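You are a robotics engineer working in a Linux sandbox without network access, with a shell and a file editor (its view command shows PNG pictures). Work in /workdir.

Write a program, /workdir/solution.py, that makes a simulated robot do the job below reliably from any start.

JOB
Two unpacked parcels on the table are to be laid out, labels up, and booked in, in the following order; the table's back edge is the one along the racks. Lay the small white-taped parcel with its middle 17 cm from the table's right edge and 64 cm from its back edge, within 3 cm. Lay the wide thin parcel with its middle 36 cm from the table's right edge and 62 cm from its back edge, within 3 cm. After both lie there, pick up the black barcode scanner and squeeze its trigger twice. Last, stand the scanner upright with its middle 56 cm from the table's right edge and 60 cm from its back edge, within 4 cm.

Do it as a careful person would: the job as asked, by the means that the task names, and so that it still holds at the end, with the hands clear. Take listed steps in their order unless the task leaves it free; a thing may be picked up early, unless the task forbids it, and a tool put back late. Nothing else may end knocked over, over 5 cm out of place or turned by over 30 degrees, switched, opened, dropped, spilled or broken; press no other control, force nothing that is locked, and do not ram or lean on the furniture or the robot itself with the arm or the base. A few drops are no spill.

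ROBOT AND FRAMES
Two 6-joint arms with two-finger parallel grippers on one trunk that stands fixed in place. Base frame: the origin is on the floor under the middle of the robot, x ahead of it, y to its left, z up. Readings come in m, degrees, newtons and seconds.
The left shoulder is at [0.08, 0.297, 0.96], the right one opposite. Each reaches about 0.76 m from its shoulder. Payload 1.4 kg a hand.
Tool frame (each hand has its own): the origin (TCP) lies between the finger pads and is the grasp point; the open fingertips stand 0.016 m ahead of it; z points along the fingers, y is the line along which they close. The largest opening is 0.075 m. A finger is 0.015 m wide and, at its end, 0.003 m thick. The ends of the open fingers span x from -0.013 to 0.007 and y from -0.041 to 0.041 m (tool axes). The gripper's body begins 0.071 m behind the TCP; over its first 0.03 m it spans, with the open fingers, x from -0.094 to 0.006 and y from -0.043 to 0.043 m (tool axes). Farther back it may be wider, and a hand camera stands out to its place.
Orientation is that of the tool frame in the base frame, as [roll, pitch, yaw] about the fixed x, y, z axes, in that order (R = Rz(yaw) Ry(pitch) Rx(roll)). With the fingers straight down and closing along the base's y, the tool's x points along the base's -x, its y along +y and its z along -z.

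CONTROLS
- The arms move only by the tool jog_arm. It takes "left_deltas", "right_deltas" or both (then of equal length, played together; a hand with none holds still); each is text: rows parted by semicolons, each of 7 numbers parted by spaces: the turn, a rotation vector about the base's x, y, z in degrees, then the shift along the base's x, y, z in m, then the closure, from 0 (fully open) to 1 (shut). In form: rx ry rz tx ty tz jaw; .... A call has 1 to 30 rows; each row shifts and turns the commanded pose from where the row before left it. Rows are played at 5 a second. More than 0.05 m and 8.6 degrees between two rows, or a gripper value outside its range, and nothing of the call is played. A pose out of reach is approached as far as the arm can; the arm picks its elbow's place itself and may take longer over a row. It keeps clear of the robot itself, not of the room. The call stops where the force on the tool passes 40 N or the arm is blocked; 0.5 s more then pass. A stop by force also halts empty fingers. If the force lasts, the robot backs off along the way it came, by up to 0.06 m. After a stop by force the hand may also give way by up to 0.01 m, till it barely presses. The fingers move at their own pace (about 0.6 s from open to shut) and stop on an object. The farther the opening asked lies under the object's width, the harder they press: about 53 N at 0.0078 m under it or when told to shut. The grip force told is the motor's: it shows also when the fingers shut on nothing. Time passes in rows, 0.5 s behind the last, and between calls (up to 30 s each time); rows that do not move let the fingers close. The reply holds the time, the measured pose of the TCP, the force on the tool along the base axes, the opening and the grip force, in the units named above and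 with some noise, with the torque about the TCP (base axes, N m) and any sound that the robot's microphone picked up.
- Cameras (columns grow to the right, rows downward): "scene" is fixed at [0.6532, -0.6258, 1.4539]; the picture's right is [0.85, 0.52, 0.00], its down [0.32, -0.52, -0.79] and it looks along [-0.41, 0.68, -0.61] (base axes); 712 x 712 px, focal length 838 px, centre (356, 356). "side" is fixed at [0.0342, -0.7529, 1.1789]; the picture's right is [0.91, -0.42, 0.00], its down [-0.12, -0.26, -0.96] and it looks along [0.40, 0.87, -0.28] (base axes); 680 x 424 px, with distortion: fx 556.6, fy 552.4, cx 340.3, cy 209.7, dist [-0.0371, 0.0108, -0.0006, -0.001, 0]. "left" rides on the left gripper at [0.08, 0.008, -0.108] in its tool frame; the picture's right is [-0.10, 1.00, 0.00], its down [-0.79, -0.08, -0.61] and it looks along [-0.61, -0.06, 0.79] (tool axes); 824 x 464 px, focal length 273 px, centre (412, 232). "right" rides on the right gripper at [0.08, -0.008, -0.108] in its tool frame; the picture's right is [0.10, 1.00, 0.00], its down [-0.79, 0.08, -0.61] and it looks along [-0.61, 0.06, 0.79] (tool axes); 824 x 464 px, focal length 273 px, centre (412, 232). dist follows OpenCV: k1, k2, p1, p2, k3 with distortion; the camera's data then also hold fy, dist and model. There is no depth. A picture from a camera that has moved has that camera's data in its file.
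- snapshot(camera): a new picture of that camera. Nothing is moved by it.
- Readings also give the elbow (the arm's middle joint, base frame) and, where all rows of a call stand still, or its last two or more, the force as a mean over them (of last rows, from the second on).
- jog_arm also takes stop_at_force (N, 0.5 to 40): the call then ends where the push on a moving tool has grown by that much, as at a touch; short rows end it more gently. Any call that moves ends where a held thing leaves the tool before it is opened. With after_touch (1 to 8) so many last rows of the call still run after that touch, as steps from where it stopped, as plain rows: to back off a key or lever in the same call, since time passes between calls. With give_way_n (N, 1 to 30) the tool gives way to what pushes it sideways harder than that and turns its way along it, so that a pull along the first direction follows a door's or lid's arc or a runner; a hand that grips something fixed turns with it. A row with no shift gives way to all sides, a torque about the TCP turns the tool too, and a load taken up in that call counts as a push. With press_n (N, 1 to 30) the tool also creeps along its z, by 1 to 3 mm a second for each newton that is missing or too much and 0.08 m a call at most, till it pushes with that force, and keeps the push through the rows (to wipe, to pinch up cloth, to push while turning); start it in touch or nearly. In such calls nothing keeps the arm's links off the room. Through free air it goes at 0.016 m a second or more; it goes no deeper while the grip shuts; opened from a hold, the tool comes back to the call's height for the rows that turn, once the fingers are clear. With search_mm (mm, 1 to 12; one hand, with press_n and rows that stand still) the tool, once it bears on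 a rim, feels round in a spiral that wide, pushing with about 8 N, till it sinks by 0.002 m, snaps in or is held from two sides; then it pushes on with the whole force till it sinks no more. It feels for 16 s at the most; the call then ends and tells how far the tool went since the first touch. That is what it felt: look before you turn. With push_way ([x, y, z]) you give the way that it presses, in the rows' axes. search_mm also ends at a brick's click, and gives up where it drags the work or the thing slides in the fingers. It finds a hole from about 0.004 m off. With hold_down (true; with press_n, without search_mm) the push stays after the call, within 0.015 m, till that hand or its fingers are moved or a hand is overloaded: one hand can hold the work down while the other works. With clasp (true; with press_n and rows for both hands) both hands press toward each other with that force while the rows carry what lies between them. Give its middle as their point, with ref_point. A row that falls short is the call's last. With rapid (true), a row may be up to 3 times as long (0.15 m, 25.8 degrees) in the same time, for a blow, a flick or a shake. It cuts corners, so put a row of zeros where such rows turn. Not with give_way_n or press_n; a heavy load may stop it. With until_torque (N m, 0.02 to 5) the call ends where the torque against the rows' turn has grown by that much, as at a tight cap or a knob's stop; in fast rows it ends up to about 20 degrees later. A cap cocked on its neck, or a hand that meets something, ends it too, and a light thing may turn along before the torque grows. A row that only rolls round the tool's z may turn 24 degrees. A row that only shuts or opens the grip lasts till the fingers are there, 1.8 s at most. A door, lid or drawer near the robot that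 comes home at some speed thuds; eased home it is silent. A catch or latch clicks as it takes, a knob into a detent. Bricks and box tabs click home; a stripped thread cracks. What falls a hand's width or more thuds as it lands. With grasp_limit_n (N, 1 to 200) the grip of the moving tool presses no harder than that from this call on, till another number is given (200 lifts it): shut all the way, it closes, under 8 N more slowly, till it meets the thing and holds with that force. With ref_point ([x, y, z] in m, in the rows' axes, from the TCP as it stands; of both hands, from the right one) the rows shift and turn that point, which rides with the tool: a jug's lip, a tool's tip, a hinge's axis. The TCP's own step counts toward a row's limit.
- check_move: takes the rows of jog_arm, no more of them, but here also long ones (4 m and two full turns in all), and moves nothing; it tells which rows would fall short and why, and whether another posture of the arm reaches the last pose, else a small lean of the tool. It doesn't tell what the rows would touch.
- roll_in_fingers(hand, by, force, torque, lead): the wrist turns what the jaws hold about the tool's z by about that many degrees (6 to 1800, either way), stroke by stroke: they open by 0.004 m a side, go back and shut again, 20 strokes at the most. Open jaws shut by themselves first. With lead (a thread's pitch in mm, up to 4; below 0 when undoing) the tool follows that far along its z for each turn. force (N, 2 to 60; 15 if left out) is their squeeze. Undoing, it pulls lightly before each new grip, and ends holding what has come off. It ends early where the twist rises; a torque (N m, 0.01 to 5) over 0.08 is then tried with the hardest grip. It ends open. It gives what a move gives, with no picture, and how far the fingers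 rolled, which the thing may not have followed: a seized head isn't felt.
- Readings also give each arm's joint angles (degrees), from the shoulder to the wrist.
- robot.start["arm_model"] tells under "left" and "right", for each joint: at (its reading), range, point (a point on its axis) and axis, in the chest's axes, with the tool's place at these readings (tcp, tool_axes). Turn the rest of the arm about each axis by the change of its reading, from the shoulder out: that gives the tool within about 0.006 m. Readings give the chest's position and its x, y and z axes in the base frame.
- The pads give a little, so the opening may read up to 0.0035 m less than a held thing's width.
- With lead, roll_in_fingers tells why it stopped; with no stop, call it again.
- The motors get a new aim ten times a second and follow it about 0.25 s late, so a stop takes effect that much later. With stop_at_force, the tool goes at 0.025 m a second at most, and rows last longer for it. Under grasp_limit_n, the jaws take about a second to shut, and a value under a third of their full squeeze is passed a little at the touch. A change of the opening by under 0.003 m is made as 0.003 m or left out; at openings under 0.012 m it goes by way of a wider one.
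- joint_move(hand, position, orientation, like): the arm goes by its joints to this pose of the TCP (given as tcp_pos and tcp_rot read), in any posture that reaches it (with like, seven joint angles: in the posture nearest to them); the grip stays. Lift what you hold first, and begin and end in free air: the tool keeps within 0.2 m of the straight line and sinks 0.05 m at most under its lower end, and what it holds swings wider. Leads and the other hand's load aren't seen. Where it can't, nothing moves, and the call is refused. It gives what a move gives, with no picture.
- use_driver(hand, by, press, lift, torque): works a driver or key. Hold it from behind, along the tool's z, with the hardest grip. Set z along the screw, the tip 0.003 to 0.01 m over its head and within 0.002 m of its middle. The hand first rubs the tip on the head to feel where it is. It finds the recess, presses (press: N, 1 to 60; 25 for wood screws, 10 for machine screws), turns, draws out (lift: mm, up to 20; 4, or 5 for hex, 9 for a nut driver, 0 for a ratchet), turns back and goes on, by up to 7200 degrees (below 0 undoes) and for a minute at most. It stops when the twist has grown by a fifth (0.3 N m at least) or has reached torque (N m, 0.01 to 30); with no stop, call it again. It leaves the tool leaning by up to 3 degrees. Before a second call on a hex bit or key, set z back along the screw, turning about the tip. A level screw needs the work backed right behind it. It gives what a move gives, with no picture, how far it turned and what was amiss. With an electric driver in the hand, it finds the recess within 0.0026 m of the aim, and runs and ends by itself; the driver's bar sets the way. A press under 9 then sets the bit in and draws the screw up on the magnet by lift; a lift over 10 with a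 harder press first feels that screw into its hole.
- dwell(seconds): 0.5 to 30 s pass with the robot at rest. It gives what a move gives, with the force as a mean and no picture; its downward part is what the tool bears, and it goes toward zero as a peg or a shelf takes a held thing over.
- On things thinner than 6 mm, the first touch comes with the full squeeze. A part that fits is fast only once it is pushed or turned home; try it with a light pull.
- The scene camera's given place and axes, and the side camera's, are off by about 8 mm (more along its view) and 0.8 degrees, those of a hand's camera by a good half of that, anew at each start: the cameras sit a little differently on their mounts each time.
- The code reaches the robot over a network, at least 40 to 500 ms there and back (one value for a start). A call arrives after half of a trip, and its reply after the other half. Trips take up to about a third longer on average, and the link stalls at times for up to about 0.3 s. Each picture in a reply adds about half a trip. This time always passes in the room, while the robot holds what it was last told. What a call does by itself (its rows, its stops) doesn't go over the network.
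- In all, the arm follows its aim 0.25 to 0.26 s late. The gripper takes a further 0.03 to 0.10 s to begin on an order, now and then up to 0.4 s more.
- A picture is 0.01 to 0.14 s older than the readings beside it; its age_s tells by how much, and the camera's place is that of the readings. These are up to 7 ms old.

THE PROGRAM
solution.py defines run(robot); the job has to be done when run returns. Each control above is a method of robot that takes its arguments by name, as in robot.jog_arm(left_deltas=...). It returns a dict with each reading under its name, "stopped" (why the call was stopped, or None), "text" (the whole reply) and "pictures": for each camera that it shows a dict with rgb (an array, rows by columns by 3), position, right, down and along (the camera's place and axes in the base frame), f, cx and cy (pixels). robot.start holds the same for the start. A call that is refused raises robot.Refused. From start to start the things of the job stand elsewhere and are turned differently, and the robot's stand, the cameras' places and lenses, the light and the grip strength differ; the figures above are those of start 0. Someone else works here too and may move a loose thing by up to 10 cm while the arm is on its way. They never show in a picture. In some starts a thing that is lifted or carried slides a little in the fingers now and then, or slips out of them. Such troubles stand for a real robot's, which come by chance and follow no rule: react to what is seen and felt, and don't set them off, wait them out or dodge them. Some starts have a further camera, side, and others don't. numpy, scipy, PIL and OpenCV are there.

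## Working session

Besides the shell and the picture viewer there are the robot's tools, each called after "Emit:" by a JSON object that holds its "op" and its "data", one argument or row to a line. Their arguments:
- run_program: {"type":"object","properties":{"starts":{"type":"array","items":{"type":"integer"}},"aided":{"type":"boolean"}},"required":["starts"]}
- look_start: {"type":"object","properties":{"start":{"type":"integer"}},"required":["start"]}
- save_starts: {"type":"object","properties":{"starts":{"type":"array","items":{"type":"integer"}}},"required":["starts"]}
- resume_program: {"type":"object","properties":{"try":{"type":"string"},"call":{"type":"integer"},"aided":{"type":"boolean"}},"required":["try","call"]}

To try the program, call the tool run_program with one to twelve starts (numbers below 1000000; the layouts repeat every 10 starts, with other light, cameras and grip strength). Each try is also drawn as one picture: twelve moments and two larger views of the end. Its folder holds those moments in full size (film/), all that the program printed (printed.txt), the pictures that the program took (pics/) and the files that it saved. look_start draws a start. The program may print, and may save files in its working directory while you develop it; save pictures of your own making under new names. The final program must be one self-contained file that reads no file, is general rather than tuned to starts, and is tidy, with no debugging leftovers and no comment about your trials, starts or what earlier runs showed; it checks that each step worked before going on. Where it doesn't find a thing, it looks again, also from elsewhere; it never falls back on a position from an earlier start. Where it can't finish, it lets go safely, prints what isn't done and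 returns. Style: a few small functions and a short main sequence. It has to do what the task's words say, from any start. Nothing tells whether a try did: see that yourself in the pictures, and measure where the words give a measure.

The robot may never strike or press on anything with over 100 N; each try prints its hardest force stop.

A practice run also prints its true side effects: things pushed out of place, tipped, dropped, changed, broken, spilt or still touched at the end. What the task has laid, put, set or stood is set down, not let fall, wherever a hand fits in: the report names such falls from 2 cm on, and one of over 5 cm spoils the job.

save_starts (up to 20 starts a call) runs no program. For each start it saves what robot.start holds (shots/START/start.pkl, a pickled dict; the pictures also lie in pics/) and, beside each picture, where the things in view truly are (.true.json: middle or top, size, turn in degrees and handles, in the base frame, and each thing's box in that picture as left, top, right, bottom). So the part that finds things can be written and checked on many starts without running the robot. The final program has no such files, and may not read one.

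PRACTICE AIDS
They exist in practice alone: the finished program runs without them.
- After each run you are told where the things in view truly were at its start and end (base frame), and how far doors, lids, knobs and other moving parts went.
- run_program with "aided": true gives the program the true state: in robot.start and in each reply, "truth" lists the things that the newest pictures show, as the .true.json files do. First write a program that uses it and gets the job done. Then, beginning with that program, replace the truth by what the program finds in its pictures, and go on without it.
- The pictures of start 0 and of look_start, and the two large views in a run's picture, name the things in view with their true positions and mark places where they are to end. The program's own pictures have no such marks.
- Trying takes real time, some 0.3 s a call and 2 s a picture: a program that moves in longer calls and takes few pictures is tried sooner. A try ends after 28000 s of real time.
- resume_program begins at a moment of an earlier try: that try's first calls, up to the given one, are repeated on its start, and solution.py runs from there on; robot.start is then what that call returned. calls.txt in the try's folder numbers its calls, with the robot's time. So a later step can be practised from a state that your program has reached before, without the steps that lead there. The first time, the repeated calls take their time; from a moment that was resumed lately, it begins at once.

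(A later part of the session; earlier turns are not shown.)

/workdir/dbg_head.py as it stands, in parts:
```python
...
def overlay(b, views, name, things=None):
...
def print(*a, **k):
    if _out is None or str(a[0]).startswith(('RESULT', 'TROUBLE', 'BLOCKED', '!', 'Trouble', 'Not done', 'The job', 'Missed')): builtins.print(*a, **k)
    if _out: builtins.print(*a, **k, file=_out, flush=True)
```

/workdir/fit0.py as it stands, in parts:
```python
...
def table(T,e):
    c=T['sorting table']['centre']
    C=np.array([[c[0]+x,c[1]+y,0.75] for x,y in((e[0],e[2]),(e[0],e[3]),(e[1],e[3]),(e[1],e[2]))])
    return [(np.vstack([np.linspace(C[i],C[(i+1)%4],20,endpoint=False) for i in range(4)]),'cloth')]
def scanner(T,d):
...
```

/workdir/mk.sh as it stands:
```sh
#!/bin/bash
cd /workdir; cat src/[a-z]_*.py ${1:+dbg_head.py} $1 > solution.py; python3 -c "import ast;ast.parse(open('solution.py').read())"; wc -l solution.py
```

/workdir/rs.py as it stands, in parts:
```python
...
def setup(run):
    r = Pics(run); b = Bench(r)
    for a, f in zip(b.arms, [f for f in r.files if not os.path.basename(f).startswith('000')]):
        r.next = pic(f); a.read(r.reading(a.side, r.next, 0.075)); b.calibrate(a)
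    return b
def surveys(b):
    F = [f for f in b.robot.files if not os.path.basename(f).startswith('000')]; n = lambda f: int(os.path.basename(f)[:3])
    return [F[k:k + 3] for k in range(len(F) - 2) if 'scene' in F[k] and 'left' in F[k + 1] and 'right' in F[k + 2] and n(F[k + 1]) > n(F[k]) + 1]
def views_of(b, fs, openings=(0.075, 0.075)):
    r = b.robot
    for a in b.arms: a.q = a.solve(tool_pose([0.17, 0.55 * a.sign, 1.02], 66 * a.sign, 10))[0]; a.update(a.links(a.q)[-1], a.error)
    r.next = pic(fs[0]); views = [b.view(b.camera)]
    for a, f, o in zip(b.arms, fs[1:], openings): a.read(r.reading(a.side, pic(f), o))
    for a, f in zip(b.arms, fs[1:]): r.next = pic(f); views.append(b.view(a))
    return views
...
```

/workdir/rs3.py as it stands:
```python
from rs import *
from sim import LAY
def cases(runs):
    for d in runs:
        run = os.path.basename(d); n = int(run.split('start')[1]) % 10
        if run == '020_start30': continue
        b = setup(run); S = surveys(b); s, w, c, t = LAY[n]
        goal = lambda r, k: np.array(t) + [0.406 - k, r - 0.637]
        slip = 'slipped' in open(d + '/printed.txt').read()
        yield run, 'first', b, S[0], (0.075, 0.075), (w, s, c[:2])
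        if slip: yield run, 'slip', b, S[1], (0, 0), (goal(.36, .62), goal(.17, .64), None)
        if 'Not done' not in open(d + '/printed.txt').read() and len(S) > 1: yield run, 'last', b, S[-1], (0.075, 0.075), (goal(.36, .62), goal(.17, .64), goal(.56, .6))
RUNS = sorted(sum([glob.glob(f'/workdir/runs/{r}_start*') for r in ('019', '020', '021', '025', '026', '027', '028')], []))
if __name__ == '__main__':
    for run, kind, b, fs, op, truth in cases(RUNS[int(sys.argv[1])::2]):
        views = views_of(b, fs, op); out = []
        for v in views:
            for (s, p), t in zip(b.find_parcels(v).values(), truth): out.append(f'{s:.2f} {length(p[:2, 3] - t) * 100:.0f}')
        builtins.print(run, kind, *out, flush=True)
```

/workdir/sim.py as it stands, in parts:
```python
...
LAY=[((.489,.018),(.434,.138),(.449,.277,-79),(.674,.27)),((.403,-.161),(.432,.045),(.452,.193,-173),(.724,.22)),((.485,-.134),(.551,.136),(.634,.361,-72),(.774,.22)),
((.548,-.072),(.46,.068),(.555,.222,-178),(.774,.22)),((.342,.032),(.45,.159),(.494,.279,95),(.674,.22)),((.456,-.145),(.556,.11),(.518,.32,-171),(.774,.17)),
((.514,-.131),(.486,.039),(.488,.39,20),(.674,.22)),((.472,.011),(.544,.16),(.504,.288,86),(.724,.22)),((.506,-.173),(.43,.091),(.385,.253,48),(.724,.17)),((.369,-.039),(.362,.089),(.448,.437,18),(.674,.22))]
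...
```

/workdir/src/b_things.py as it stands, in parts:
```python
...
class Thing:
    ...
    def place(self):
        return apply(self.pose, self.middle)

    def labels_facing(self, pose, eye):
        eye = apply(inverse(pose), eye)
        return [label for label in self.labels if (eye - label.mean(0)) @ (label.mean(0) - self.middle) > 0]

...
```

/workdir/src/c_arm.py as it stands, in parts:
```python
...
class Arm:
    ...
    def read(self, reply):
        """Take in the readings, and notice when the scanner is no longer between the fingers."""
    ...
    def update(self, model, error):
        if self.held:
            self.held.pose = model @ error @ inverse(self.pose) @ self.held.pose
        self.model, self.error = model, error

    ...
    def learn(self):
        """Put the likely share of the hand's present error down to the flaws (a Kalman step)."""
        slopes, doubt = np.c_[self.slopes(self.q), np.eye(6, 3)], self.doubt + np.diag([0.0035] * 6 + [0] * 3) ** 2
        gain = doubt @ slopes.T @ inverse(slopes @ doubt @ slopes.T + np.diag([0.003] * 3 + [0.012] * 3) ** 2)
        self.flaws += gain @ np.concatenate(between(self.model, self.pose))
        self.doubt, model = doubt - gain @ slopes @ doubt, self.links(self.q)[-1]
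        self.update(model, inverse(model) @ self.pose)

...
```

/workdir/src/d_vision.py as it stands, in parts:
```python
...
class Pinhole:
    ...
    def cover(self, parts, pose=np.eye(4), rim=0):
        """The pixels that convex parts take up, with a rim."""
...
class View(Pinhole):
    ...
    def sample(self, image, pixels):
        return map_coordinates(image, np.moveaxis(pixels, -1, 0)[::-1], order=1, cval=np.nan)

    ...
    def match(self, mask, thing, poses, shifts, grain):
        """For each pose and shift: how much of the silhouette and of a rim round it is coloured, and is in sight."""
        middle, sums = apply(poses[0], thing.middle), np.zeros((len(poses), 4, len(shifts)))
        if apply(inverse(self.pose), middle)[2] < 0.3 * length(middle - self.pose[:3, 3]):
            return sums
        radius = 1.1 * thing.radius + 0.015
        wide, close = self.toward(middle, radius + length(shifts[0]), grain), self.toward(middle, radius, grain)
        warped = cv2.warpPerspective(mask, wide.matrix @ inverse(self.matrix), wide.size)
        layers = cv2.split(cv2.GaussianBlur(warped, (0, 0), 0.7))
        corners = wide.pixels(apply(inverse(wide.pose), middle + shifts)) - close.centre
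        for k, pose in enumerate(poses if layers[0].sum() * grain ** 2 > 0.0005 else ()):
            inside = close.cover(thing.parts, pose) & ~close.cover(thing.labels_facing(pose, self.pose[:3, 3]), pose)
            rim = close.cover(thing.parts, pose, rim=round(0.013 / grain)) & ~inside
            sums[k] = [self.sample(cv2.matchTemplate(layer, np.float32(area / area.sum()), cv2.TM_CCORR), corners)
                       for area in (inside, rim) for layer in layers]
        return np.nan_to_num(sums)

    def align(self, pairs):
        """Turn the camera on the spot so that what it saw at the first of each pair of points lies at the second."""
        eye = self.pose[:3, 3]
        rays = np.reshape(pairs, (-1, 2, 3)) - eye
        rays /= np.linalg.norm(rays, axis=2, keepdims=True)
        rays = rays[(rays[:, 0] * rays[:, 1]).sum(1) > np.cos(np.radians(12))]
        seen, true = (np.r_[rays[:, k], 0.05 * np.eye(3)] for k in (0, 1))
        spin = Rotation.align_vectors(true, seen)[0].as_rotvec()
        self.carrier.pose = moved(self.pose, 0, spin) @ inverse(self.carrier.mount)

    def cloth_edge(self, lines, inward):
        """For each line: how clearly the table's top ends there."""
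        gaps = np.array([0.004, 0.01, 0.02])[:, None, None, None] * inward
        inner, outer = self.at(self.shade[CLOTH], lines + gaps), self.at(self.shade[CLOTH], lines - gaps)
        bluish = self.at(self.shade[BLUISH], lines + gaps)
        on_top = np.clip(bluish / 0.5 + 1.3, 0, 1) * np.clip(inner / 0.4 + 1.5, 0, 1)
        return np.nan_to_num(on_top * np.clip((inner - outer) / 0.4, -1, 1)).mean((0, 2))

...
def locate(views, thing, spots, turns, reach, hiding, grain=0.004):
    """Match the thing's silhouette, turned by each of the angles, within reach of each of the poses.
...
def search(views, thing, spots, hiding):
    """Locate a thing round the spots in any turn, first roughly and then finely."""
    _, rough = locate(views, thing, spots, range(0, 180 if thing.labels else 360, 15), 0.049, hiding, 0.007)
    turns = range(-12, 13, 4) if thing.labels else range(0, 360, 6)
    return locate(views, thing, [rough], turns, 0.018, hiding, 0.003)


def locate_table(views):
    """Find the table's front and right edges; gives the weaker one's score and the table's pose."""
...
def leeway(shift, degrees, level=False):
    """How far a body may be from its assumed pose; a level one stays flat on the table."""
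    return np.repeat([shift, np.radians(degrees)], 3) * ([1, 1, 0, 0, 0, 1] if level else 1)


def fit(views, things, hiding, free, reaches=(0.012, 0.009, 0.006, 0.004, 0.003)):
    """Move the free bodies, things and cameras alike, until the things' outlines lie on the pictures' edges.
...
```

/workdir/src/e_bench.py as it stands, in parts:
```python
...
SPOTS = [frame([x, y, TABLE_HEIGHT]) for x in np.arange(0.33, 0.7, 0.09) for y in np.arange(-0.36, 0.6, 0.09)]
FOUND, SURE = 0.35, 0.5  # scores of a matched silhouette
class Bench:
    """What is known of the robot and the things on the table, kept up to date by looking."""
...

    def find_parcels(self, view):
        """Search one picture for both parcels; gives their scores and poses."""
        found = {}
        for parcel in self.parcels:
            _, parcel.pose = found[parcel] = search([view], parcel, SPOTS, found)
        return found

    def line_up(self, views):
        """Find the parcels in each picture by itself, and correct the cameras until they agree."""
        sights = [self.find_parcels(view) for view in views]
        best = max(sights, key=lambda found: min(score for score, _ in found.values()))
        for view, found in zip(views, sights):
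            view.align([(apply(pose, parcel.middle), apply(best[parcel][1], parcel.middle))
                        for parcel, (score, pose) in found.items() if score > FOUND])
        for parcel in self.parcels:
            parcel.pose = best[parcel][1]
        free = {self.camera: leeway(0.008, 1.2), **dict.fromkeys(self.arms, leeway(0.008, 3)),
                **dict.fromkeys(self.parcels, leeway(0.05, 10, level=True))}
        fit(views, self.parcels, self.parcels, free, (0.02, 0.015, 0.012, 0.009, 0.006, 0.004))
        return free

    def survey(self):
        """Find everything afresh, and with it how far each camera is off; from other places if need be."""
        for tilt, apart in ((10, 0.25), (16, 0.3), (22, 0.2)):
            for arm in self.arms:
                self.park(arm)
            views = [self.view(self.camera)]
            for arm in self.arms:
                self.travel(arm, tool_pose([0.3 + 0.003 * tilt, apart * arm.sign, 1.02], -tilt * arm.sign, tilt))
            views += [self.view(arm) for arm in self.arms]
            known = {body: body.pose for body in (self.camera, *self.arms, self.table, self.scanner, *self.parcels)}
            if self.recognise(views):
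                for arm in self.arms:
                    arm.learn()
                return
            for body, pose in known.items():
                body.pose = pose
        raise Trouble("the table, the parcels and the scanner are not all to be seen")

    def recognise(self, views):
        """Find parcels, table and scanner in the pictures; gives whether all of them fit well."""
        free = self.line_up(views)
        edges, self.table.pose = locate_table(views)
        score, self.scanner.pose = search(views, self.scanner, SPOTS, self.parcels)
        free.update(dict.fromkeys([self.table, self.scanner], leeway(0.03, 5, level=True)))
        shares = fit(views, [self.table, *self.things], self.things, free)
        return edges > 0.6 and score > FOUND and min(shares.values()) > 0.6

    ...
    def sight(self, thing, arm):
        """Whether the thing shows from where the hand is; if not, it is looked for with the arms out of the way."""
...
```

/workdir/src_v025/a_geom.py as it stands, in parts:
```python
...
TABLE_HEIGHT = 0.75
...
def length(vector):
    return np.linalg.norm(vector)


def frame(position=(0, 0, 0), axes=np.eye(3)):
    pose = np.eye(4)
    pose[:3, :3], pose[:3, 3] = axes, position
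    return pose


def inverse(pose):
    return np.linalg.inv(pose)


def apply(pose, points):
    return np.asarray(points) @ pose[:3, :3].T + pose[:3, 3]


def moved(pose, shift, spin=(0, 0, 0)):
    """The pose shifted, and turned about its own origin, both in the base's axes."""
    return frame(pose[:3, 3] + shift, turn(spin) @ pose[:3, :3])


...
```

```bash
cd /workdir && cp -r src src_v028 && cat > rs4.py <<'E'
from rs3 import *
def align1(self, seen, true):
    eye = self.pose[:3, 3]
    spin = Rotation.align_vectors([true - eye], [seen - eye])[0].as_rotvec()
    if length(spin) < np.radians(12):
        self.carrier.pose = moved(self.pose, 0, spin) @ inverse(self.carrier.mount)
def line_up_b(self, views):
    sights = [search([view], self.wide, SPOTS, ()) for view in views]
    _, self.wide.pose = max(sights, key=lambda sight: sight[0])
    for view, (score, pose) in zip(views, sights):
        if score > FOUND:
            align1(view, apply(pose, self.wide.middle), self.wide.place)
    free = {self.camera: leeway(0.008, 1.2), **dict.fromkeys(self.arms, leeway(0.008, 3)), self.wide: leeway(0.05, 10, level=True)}
    fit(views, [self.wide], [self.wide], free, (0.015, 0.012, 0.009, 0.006))
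    self.s_small, self.small.pose = search(views, self.small, SPOTS, [self.wide])
    free[self.small] = free[self.wide]
    fit(views, self.parcels, self.parcels, free, (0.02, 0.015, 0.012, 0.009, 0.006, 0.004))
    return free
line_up_a = Bench.line_up
def rec(b, views):
    free = b.line_up(views); edges, b.table.pose = locate_table(views)
    score, b.scanner.pose = search(views, b.scanner, SPOTS, b.parcels)
    free.update(dict.fromkeys([b.table, b.scanner], leeway(0.03, 5, level=True)))
    shares = fit(views, [b.table, *b.things], b.things, free)
    return edges, score, list(shares.values())
if __name__ == '__main__':
    variants = {'a': line_up_a, 'b': line_up_b}
    for run, kind, b, fs, op, truth in cases(RUNS[int(sys.argv[1])::2]):
        views = views_of(b, fs, op); n = int(run.split('start')[1]) % 10
        known = {x: x.pose for x in (b.camera, *b.arms, b.table, b.scanner, *b.parcels)}
        for name in sys.argv[2]:
            Bench.line_up = variants[name]; b.s_small = 0; t0 = time.time()
            edges, score, shares = rec(b, views)
            ok = edges > 0.6 and score > FOUND and min(shares) > 0.6
            T = np.array(LAY[n][3]); off = b.table.pose[:2, 3] - T
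            errs = [length(t.place[:2] - off - tr) * 1000 if tr is not None else -1 for t, tr in zip(b.things, truth)]
            builtins.print(run, kind, name, int(ok), *(f'{v:.2f}' for v in (edges, score, b.s_small, *shares)), *(f'{v:.0f}' for v in (*off * 1000, *errs)), f'{time.time() - t0:.1f}', flush=True)
            for x, p in known.items(): x.pose = p
E
export OMP_NUM_THREADS=1 OPENBLAS_NUM_THREADS=1
(python3 rs4.py 0 ab > e0.txt 2>&1 &) ; (python3 rs4.py 1 ab > e1.txt 2>&1 &) ; sleep 240; cat e0.txt e1.txt
```

```text
019_start14 first a 1 1.27 0.62 0.00 0.95 0.96 0.90 0.91 1 7 1 2 1 19.1
019_start14 first b 1 1.27 0.61 0.72 0.95 0.96 0.90 0.91 2 5 1 3 0 19.3
019_start14 last a 1 1.24 0.74 0.00 0.92 0.96 0.87 0.96 0 8 9 9 3 15.7
019_start14 last b 1 1.21 0.73 0.65 0.92 0.96 0.87 0.96 5 5 9 6 4 18.3
019_start21 first a 1 1.35 0.69 0.00 0.86 0.96 0.85 0.94 1 3 1 3 1 19.5
019_start21 first b 1 1.22 0.68 0.63 0.86 0.96 0.85 0.94 -6 -5 1 2 2 18.8
019_start21 last a 1 1.52 0.67 0.00 0.89 0.96 0.88 0.94 2 4 17 10 5 19.9
019_start21 last b 0 1.59 0.64 0.53 0.88 0.97 0.00 0.94 -5 -7 15 361 5 17.9
019_start23 first a 1 1.00 0.72 0.00 0.80 0.95 0.88 0.91 -12 1 2 2 1 18.6
019_start23 first b 1 1.01 0.72 0.68 0.80 0.95 0.88 0.92 -0 -2 4 3 2 18.7
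019_start23 last a 1 1.25 0.71 0.00 0.85 0.94 0.86 0.93 -10 5 11 6 4 18.8
019_start23 last b 1 1.27 0.70 0.64 0.85 0.94 0.86 0.93 -9 4 11 6 4 17.3
019_start20 first a 1 1.04 0.73 0.00 0.84 0.96 0.82 0.96 8 -8 5 5 4 18.9
019_start20 first b 1 1.08 0.73 0.72 0.84 0.96 0.82 0.96 4 -9 3 2 2 18.7
019_start20 last a 1 1.25 0.74 0.00 0.88 0.96 0.84 0.94 4 -8 16 14 3 16.7
019_start20 last b 1 1.20 0.74 0.63 0.88 0.96 0.84 0.94 -0 -8 16 14 3 18.9
019_start22 first a 1 1.06 0.61 0.00 0.88 0.95 0.85 0.81 -6 2 1 1 2 21.6
019_start22 first b 1 1.07 0.61 0.63 0.88 0.95 0.85 0.81 -4 2 1 1 2 19.9
019_start22 last a 1 1.26 0.70 0.00 0.88 0.94 0.86 0.92 8 -9 8 8 9 18.6
019_start22 last b 1 1.27 0.72 0.60 0.89 0.94 0.86 0.92 -2 1 2 4 5 17.2
019_start24 first a 1 1.30 0.65 0.00 0.88 0.95 0.92 0.91 3 6 1 3 1 17.2
019_start24 first b 1 1.18 0.66 0.69 0.88 0.95 0.92 0.91 5 4 2 5 2 17.2
019_start24 last a 1 1.18 0.74 0.00 0.87 0.95 0.86 0.96 16 -4 23 10 10 17.5
019_start24 last b 1 1.10 0.75 0.60 0.87 0.95 0.86 0.96 8 5 18 3 6 16.4
019_start26 first a 1 1.08 0.65 0.00 0.88 0.97 0.86 0.87 -0 1 2 4 2 16.1
```

```bash
cd /workdir && sleep 570; wc -l e0.txt e1.txt; awk '$4==0' e0.txt e1.txt
```

```text
  44 e0.txt
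  43 e1.txt
  87 total
019_start21 last b 0 1.59 0.64 0.53 0.88 0.97 0.00 0.94 -5 -7 15 361 5 17.9
```

```bash
cd /workdir && cat > t_b.py <<'E'
from rs4 import *
for run, kind, b, fs, op, truth in cases([f'/workdir/runs/{sys.argv[1]}']):
    if kind != sys.argv[2]: continue
    views = views_of(b, fs, op)
    line_up_b(b, views)
    builtins.print(b.s_small, b.small.place, truth)
    for pose in (frame([*truth[1], TABLE_HEIGHT]), b.small.pose):
        for vs in (views, views[:1], views[1:2], views[2:]):
            builtins.print(np.round([locate(vs, b.small, [pose], range(0, 180, 15), 0.049, [b.wide], 0.007)[0], search(vs, b.small, [pose], [b.wide])[0]], 2), end=' ')
        builtins.print()
    b.table.pose = locate_table(views)[1]
    overlay(b, views, 'view/tb.png')
E
OMP_NUM_THREADS=1 python3 t_b.py 019_start21 last
```

```text
0.5272046905555577 [0.6806 0.0496 0.7757] (array([ 0.51 , -0.057]), array([ 0.49 , -0.247]), array([0.53 , 0.143]))
[0.37 0.58] [0.28 0.48] [0.53 0.66] [0.21 0.47] 
[0.49 0.54] [0 0] [0.49 0.54] [0 0] 
```

View /workdir/view/tb.png

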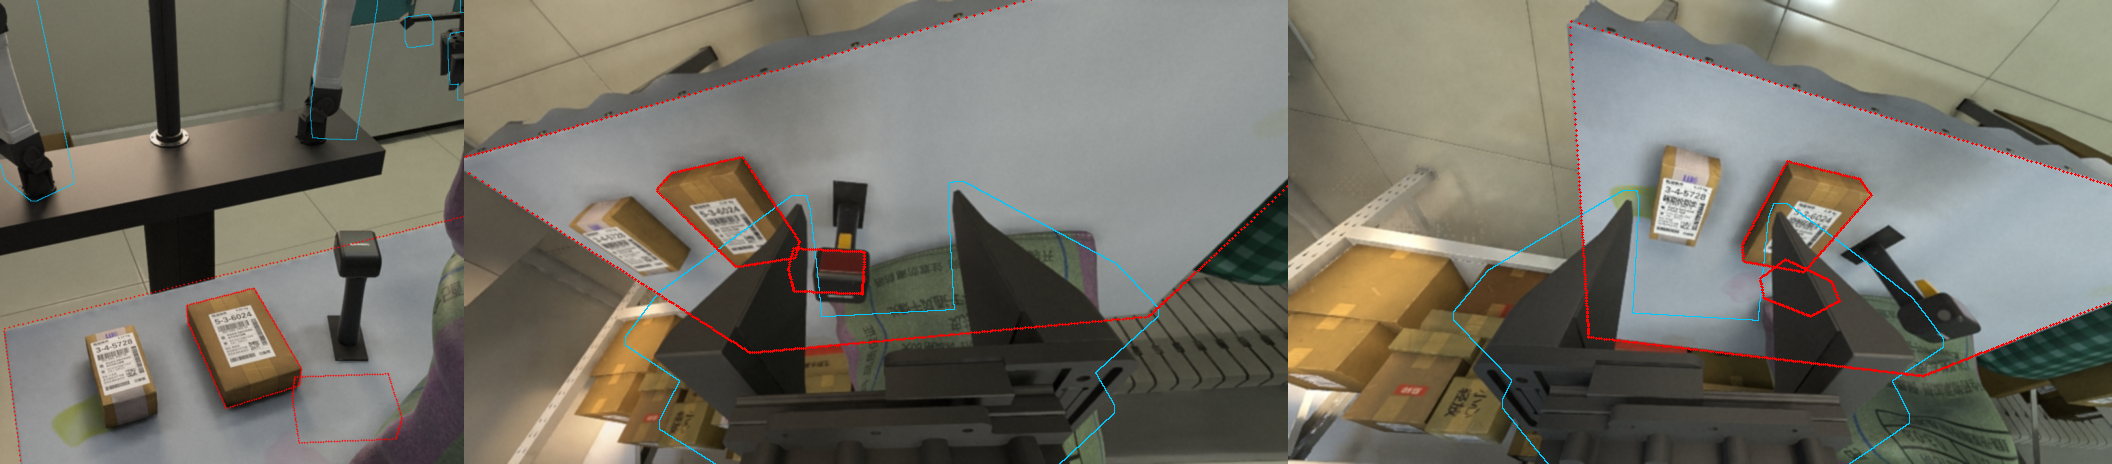

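```bash
cd /workdir && sleep 560; wc -l e0.txt e1.txt; awk '$4==0' e0.txt e1.txt
```

```text
   77 e0.txt
   77 e1.txt
  154 total
019_start21 last b 0 1.59 0.64 0.53 0.88 0.97 0.00 0.94 -5 -7 15 361 5 17.9
025_start41 last b 0 1.28 0.62 0.48 0.89 0.95 0.00 0.92 -3 -5 4 350 5 14.7
025_start61 last b 0 1.68 0.62 0.53 0.88 0.89 0.00 0.84 5 -3 10 358 4 18.6
```

```bash
cd /workdir && sleep 570; wc -l e0.txt e1.txt; awk '$4==0' e0.txt e1.txt
```

```text
  109 e0.txt
  109 e1.txt
  218 total
019_start21 last b 0 1.59 0.64 0.53 0.88 0.97 0.00 0.94 -5 -7 15 361 5 17.9
025_start41 last b 0 1.28 0.62 0.48 0.89 0.95 0.00 0.92 -3 -5 4 350 5 14.7
025_start61 last b 0 1.68 0.62 0.53 0.88 0.89 0.00 0.84 5 -3 10 358 4 18.6
026_start101 last a 0 1.32 0.68 0.00 0.89 0.96 0.00 0.92 -2 4 9 362 4 17.6
026_start101 last b 0 1.45 0.67 0.54 0.89 0.96 0.00 0.92 -4 -0 9 357 3 15.7
```

```bash
cd /workdir && sleep 570; wc -l e0.txt e1.txt; awk '$4==0' e0.txt e1.txt; pgrep -f rs4
```

```text
  146 e0.txt
  147 e1.txt
  293 total
019_start21 last b 0 1.59 0.64 0.53 0.88 0.97 0.00 0.94 -5 -7 15 361 5 17.9
025_start41 last b 0 1.28 0.62 0.48 0.89 0.95 0.00 0.92 -3 -5 4 350 5 14.7
027_start220 slip b 0 1.77 0.71 0.48 0.83 0.97 0.00 0.94 -0 -0 6 460 -1 15.3
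025_start61 last b 0 1.68 0.62 0.53 0.88 0.89 0.00 0.84 5 -3 10 358 4 18.6
026_start101 last a 0 1.32 0.68 0.00 0.89 0.96 0.00 0.92 -2 4 9 362 4 17.6
026_start101 last b 0 1.45 0.67 0.54 0.89 0.96 0.00 0.92 -4 -0 9 357 3 15.7
026_start111 last a 0 1.13 0.62 0.00 0.91 0.96 0.00 0.88 1 3 9 358 5 16.5
026_start111 last b 0 1.27 0.62 0.58 0.91 0.96 0.00 0.88 -2 -2 10 351 6 15.9
027_start221 last a 0 0.93 0.52 0.00 0.60 0.77 0.60 0.75 2 160 164 156 160 13.3
027_start221 last b 0 0.89 0.51 0.58 0.72 0.82 0.23 0.74 -6 138 150 125 146 14.0
7541
7543
```

```bash
cd /workdir && sleep 240; wc -l e0.txt e1.txt; awk '$4==0' e0.txt e1.txt | tail -5; pgrep -f rs4; grep 027_start221 e0.txt e1.txt d0.txt d1.txt; OMP_NUM_THREADS=1 python3 t_b.py 027_start221 last
```

```text
  161 e0.txt
  160 e1.txt
  321 total
026_start111 last b 0 1.27 0.62 0.58 0.91 0.96 0.00 0.88 -2 -2 10 351 6 15.9
027_start221 last a 0 0.93 0.52 0.00 0.60 0.77 0.60 0.75 2 160 164 156 160 13.3
027_start221 last b 0 0.89 0.51 0.58 0.72 0.82 0.23 0.74 -6 138 150 125 146 14.0
028_start3331 last b 0 1.93 0.65 0.53 0.74 0.97 0.00 0.94 -2 0 13 352 1 15.2
028_start3333 last b 0 2.14 0.59 0.49 0.84 0.94 0.11 0.77 -13 -3 1 364 10 16.6
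7541
e1.txt:027_start221 first a 1 1.13 0.67 0.00 0.83 0.96 0.80 0.93 -5 7 2 3 2 15.2
e1.txt:027_start221 first b 1 1.05 0.67 0.61 0.83 0.96 0.80 0.93 -9 1 1 2 1 14.6
e1.txt:027_start221 last a 0 0.93 0.52 0.00 0.60 0.77 0.60 0.75 2 160 164 156 160 13.3
e1.txt:027_start221 last b 0 0.89 0.51 0.58 0.72 0.82 0.23 0.74 -6 138 150 125 146 14.0
d1.txt:027_start221 first 0.70 2 0.56 3 0.65 3 0.61 4 0.68 1 0.44 1
d1.txt:027_start221 last 0.69 2 0.50 2 0.46 2 0.52 37 0.68 0 0.41 1
0.5769305030845856 [0.4907 0.0128 0.7757] (array([ 0.51 , -0.057]), array([ 0.49 , -0.247]), array([0.53 , 0.143]))
[0.25 0.49] [0.36 0.5 ] [0.04 0.  ] [0.29 0.43] 
[0.53 0.58] [0 0] [0.53 0.58] [0 0] 
```

View /workdir/view/tb.png

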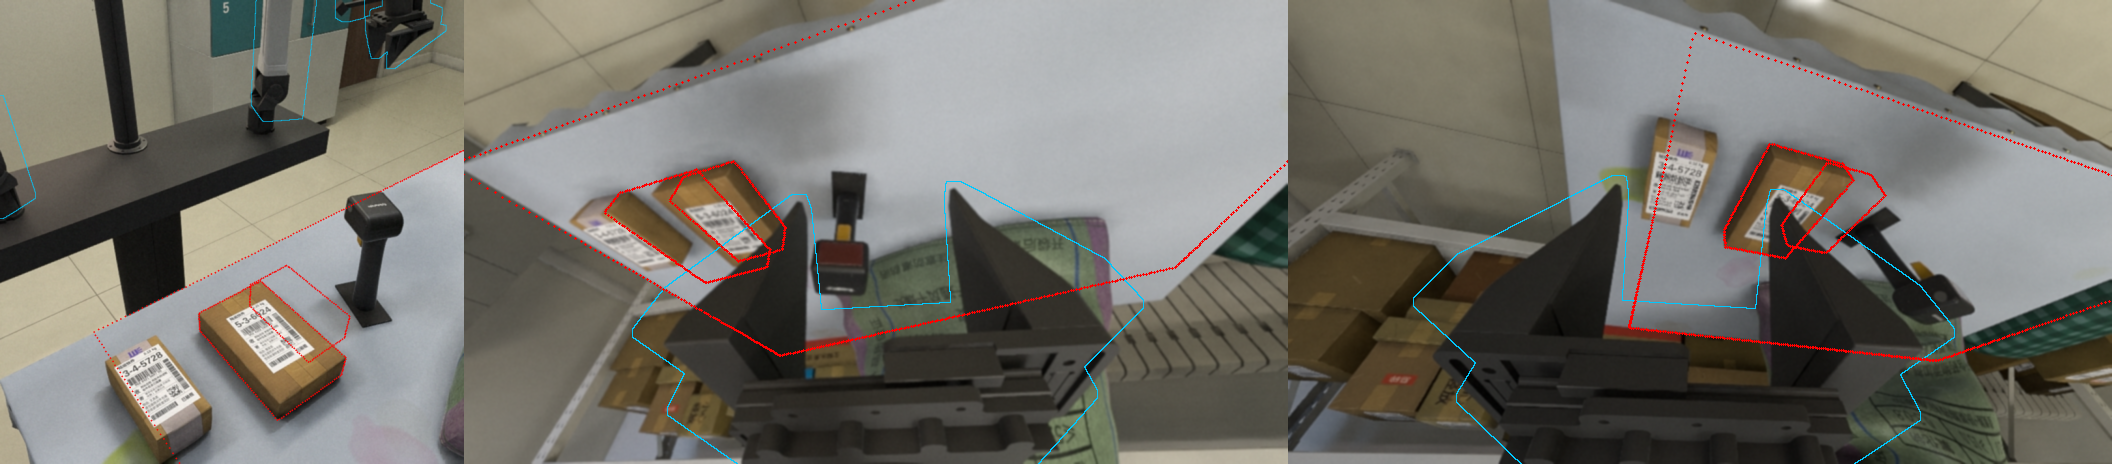

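```bash
cd /workdir && python3 - <<'E'
import re
p='src/d_vision.py'; s=open(p).read()
old=s[s.index("        for k, pose in enumerate(poses if layers[0]"):s.index("        return np.nan_to_num(sums)")]
new='''        bare = layers[0].sum() * grain ** 2 < 0.0005
        for k, pose in enumerate(poses[:1] if bare else poses):
            inside = close.cover(thing.parts, pose) & ~close.cover(thing.labels_facing(pose, self.pose[:3, 3]), pose)
            rim = close.cover(thing.parts, pose, rim=round(0.013 / grain)) & ~inside
            sums[k:] = [self.sample(cv2.matchTemplate(layer, np.float32(area / area.sum()), cv2.TM_CCORR), corners)
                        for area in (inside, rim) for layer in layers]
'''
s=s.replace(old,new)
old=s[s.index("    def align(self, pairs):"):s.index("    def cloth_edge")]
new='''    def align(self, seen, true):
        """Turn the camera on the spot so that what it saw at the one point lies at the other."""
        eye = self.pose[:3, 3]
        spin = Rotation.align_vectors([true - eye], [seen - eye])[0].as_rotvec()
        self.carrier.pose = moved(self.pose, 0, spin) @ inverse(self.carrier.mount)

'''
s=s.replace(old,new); open(p,'w').write(s)
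p='src/e_bench.py'; s=open(p).read()
old=s[s.index("    def find_parcels(self, view):"):s.index("    def survey(self):")]
new='''    def line_up(self, views):
        """Take the wide parcel from the picture that shows it best, and turn the cameras until all agree on it."""
        wide = self.wide
        _, wide.pose = max((search([view], wide, SPOTS, ()) for view in views), key=lambda found: found[0])
        for view in views:
            score, pose = locate([view], wide, [wide.pose], (-6, 0, 6), 0.12, (), 0.005)
            if score > FOUND:
                view.align(apply(pose, wide.middle), wide.place)
        free = {self.camera: leeway(0.008, 1.2), **dict.fromkeys(self.arms, leeway(0.008, 3)),
                wide: leeway(0.05, 10, level=True)}
        fit(views, [wide], [wide], free, (0.015, 0.012, 0.009, 0.006))
        return free

'''
s=s.replace(old,new)
old=s[s.index("        free = self.line_up(views)\n"):s.index("        edges, self.table.pose")]
new='''        free = self.line_up(views)
        _, self.small.pose = search(views, self.small, SPOTS, [self.wide])
        free[self.small] = free[self.wide]
        fit(views, self.parcels, self.parcels, free, (0.02, 0.015, 0.012, 0.009, 0.006, 0.004))
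'''
s=s.replace(old,new); open(p,'w').write(s)
E
cat > rs5.py <<'E'
from rs3 import *
def rec(b, views):
    free = b.line_up(views)
    ss, b.small.pose = search(views, b.small, SPOTS, [b.wide])
    free[b.small] = free[b.wide]
    fit(views, b.parcels, b.parcels, free, (0.02, 0.015, 0.012, 0.009, 0.006, 0.004))
    edges, b.table.pose = locate_table(views)
    score, b.scanner.pose = search(views, b.scanner, SPOTS, b.parcels)
    free.update(dict.fromkeys([b.table, b.scanner], leeway(0.03, 5, level=True)))
    shares = fit(views, [b.table, *b.things], b.things, free)
    return edges, score, ss, list(shares.values())
if __name__ == '__main__':
    runs = RUNS[int(sys.argv[1])::2] if len(sys.argv[1]) == 1 else [f'/workdir/runs/{r}' for r in sys.argv[1:]]
    for run, kind, b, fs, op, truth in cases(runs):
        if kind == 'first' and len(sys.argv[1]) > 1: continue
        views = views_of(b, fs, op); n = int(run.split('start')[1]) % 10
        known = {x: x.pose for x in (b.camera, *b.arms, b.table, b.scanner, *b.parcels)}
        t0 = time.time()
        edges, score, ss, shares = rec(b, views)
        ok = edges > 0.6 and score > FOUND and min(shares) > 0.6
        T = np.array(LAY[n][3]); off = b.table.pose[:2, 3] - T
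        errs = [length(t.place[:2] - off - tr) * 1000 if tr is not None else -1 for t, tr in zip(b.things, truth)]
        builtins.print(run, kind, 'd', int(ok), *(f'{v:.2f}' for v in (edges, score, ss, *shares)), *(f'{v:.0f}' for v in (*off * 1000, *errs)), f'{time.time() - t0:.1f}', flush=True)
        for x, p in known.items(): x.pose = p
E
export OMP_NUM_THREADS=1 OPENBLAS_NUM_THREADS=1
pgrep -f rs4; grep 3325 e0.txt e1.txt
python3 rs5.py 019_start21 025_start41 025_start61 027_start220 028_start3325 > f0.txt 2>&1 &
python3 rs5.py 026_start101 026_start111 027_start221 028_start3331 028_start3333 > f1.txt 2>&1 ; wait; cat f0.txt f1.txt
```

```text
e1.txt:028_start3325 first a 1 1.18 0.57 0.00 0.87 0.93 0.79 0.77 -8 2 3 5 2 16.2
e1.txt:028_start3325 first b 1 1.19 0.58 0.61 0.87 0.93 0.79 0.77 -6 2 3 4 2 17.1
e1.txt:028_start3325 slip a 1 1.90 0.59 0.00 0.88 0.89 0.87 0.81 -1 -4 10 8 -1 14.2
e1.txt:028_start3325 slip b 1 1.92 0.61 0.58 0.88 0.89 0.87 0.81 -4 2 7 7 -1 13.0
019_start21 last d 1 1.60 0.66 0.59 0.89 0.96 0.88 0.94 -5 -5 14 14 5 16.7
025_start41 last d 1 1.12 0.67 0.59 0.89 0.94 0.85 0.93 -2 -5 3 6 4 16.9
025_start61 last d 1 1.62 0.66 0.56 0.88 0.88 0.81 0.85 5 -2 9 11 5 16.5
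027_start220 slip d 1 1.84 0.72 0.64 0.82 0.97 0.86 0.94 -0 1 7 7 -1 16.7
027_start220 last d 1 1.16 0.71 0.63 0.83 0.97 0.86 0.94 2 0 6 6 3 16.4
028_start3325 slip d 1 1.93 0.61 0.59 0.88 0.89 0.87 0.81 -4 3 7 7 -1 15.5
026_start101 last d 1 1.49 0.71 0.47 0.89 0.95 0.86 0.92 -5 3 8 6 2 18.4
026_start111 last d 1 1.13 0.63 0.49 0.90 0.95 0.85 0.90 -1 -1 9 7 7 17.4
027_start221 last d 1 1.33 0.71 0.56 0.91 0.95 0.84 0.91 -8 -1 10 6 2 15.6
028_start3331 last d 1 1.81 0.66 0.55 0.74 0.97 0.87 0.94 -2 0 13 10 1 17.6
028_start3333 last d 1 1.98 0.65 0.54 0.85 0.95 0.84 0.95 -14 -2 2 7 2 16.7
```

```bash
cd /workdir && cat > rs6.py <<'E'
from rs5 import *
b = setup(sys.argv[1])
for k, fs in enumerate(surveys(b)):
    views = views_of(b, fs, (0.075, 0.075) if k == 0 else (0, 0)); known = {x: x.pose for x in (b.camera, *b.arms)}
    e, s, ss, sh = rec(b, views); builtins.print(k, np.round([e, s, ss, *sh], 2), [t.place[:2].round(3) for t in (b.table, *b.things)], flush=True)
    overlay(b, views, f'view/rs{k}.png')
    if k == 0: [a.learn() for a in b.arms]
    else:
        for x, p in known.items(): x.pose = p
E
export OMP_NUM_THREADS=1 OPENBLAS_NUM_THREADS=1
python3 rs6.py 028_start3325
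(python3 rs5.py 0 > f0.txt 2>&1 &) ; (python3 rs5.py 1 > f1.txt 2>&1 &) ; sleep 480; wc -l f0.txt f1.txt; awk '$4==0' f0.txt f1.txt
```

```text
0 [1.18 0.57 0.6  0.87 0.93 0.79 0.77] [array([0.769, 0.172]), array([0.553, 0.111]), array([ 0.453, -0.146]), array([0.514, 0.321])]
1 [1.93 0.62 0.58 0.88 0.89 0.87 0.81] [array([0.77 , 0.174]), array([ 0.56 , -0.109]), array([ 0.534, -0.3  ]), array([0.477, 0.332])]
2 [1.78 0.6  0.58 0.87 0.91 0.9  0.79] [array([0.77 , 0.173]), array([ 0.56 , -0.108]), array([ 0.534, -0.299]), array([0.476, 0.333])]
3 [1.44 0.59 0.6  0.83 0.9  0.92 0.8 ] [array([0.771, 0.171]), array([ 0.561, -0.11 ]), array([ 0.535, -0.301]), array([0.477, 0.33 ])]
  27 f0.txt
  27 f1.txt
  54 total
```

```bash
cd /workdir && sleep 570; wc -l f0.txt f1.txt; awk '$4==0' f0.txt f1.txt
```

```text
  60 f0.txt
  60 f1.txt
 120 total
```

```bash
cd /workdir && for i in $(seq 56); do pgrep -f rs5.py >/dev/null || break; sleep 10; done; wc -l f0.txt f1.txt; awk '$4==0' f0.txt f1.txt; python3 - <<'E'
import numpy as np
for tag,fs in (('a',('e0.txt','e1.txt')),('d',('f0.txt','f1.txt'))):
    rows=[l.split() for f in fs for l in open(f) if l.split()[2]==tag]
    for kind in ('first','last','slip'):
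        v=np.array([r[3:] for r in rows if r[1]==kind],float); ok=v[:,0]==1
        print(tag,kind,len(v),int(ok.sum()),'min',v[ok,1:8].min(0),'err mean',np.abs(v[ok,8:13]).mean(0).round(1),'max',np.abs(v[ok,8:13]).max(0))
E
```

```text
   82 f0.txt
   80 f1.txt
  162 total
a first 79 79 min [0.66 0.54 0.   0.71 0.88 0.73 0.7 ] err mean [4.4 4.4 3.2 4.1 2.8] max [12. 19. 10. 15.  9.]
a last 78 75 min [1.03 0.59 0.   0.73 0.83 0.78 0.83] err mean [ 5.2  5.6  9.6 11.4  5. ] max [21. 16. 28. 29. 18.]
a slip 5 5 min [1.68 0.59 0.   0.81 0.89 0.75 0.81] err mean [2.6 2.4 8.2 8.8 1. ] max [ 7.  5. 12. 11.  1.]
d first 79 79 min [0.72 0.54 0.51 0.71 0.89 0.73 0.7 ] err mean [3.6 3.7 2.7 3.3 2.4] max [15. 14.  7.  8.  6.]
d last 78 78 min [1.08 0.59 0.47 0.73 0.84 0.78 0.83] err mean [4.1 3.6 8.1 8.6 4.1] max [14. 12. 18. 19. 11.]
d slip 5 5 min [1.71 0.61 0.59 0.81 0.89 0.75 0.81] err mean [2.  1.8 7.6 7.8 1. ] max [ 4.  3. 13. 12.  1.]
```

```bash
cd /workdir && ./mk.sh && diff final_a.py solution.py; awk 'length>120' solution.py; python3 -m pyflakes solution.py 2>&1 | head
```

```text
1063 solution.py
425c425,426
<         for k, pose in enumerate(poses if layers[0].sum() * grain ** 2 > 0.0005 else ()):
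---
>         bare = layers[0].sum() * grain ** 2 < 0.0005
>         for k, pose in enumerate(poses[:1] if bare else poses):
428,429c429,430
<             sums[k] = [self.sample(cv2.matchTemplate(layer, np.float32(area / area.sum()), cv2.TM_CCORR), corners)
<                        for area in (inside, rim) for layer in layers]
---
>             sums[k:] = [self.sample(cv2.matchTemplate(layer, np.float32(area / area.sum()), cv2.TM_CCORR), corners)
>                         for area in (inside, rim) for layer in layers]
432,433c433,434
<     def align(self, pairs):
<         """Turn the camera on the spot so that what it saw at the first of each pair of points lies at the second."""
---
>     def align(self, seen, true):
>         """Turn the camera on the spot so that what it saw at the one point lies at the other."""
435,439c436
<         rays = np.reshape(pairs, (-1, 2, 3)) - eye
<         rays /= np.linalg.norm(rays, axis=2, keepdims=True)
<         rays = rays[(rays[:, 0] * rays[:, 1]).sum(1) > np.cos(np.radians(12))]
<         seen, true = (np.r_[rays[:, k], 0.05 * np.eye(3)] for k in (0, 1))
<         spin = Rotation.align_vectors(true, seen)[0].as_rotvec()
---
>         spin = Rotation.align_vectors([true - eye], [seen - eye])[0].as_rotvec()
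607,613d603
<     def find_parcels(self, view):
<         """Search one picture for both parcels; gives their scores and poses."""
<         found = {}
<         for parcel in self.parcels:
<             _, parcel.pose = found[parcel] = search([view], parcel, SPOTS, found)
<         return found
< 
615,622c605,611
<         """Find the parcels in each picture by itself, and correct the cameras until they agree."""
<         sights = [self.find_parcels(view) for view in views]
<         best = max(sights, key=lambda found: min(score for score, _ in found.values()))
<         for view, found in zip(views, sights):
<             view.align([(apply(pose, parcel.middle), apply(best[parcel][1], parcel.middle))
<                         for parcel, (score, pose) in found.items() if score > FOUND])
<         for parcel in self.parcels:
<             parcel.pose = best[parcel][1]
---
>         """Take the wide parcel from the picture that shows it best, and turn the cameras until all agree on it."""
>         wide = self.wide
>         _, wide.pose = max((search([view], wide, SPOTS, ()) for view in views), key=lambda found: found[0])
>         for view in views:
>             score, pose = locate([view], wide, [wide.pose], (-6, 0, 6), 0.12, (), 0.005)
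>             if score > FOUND:
>                 view.align(apply(pose, wide.middle), wide.place)
624,625c613,614
<                 **dict.fromkeys(self.parcels, leeway(0.05, 10, level=True))}
<         fit(views, self.parcels, self.parcels, free, (0.02, 0.015, 0.012, 0.009, 0.006, 0.004))
---
>                 wide: leeway(0.05, 10, level=True)}
>         fit(views, [wide], [wide], free, (0.015, 0.012, 0.009, 0.006))
648a638,640
>         _, self.small.pose = search(views, self.small, SPOTS, [self.wide])
>         free[self.small] = free[self.wide]
>         fit(views, self.parcels, self.parcels, free, (0.02, 0.015, 0.012, 0.009, 0.006, 0.004))
python3.13: No module named pyflakes
```

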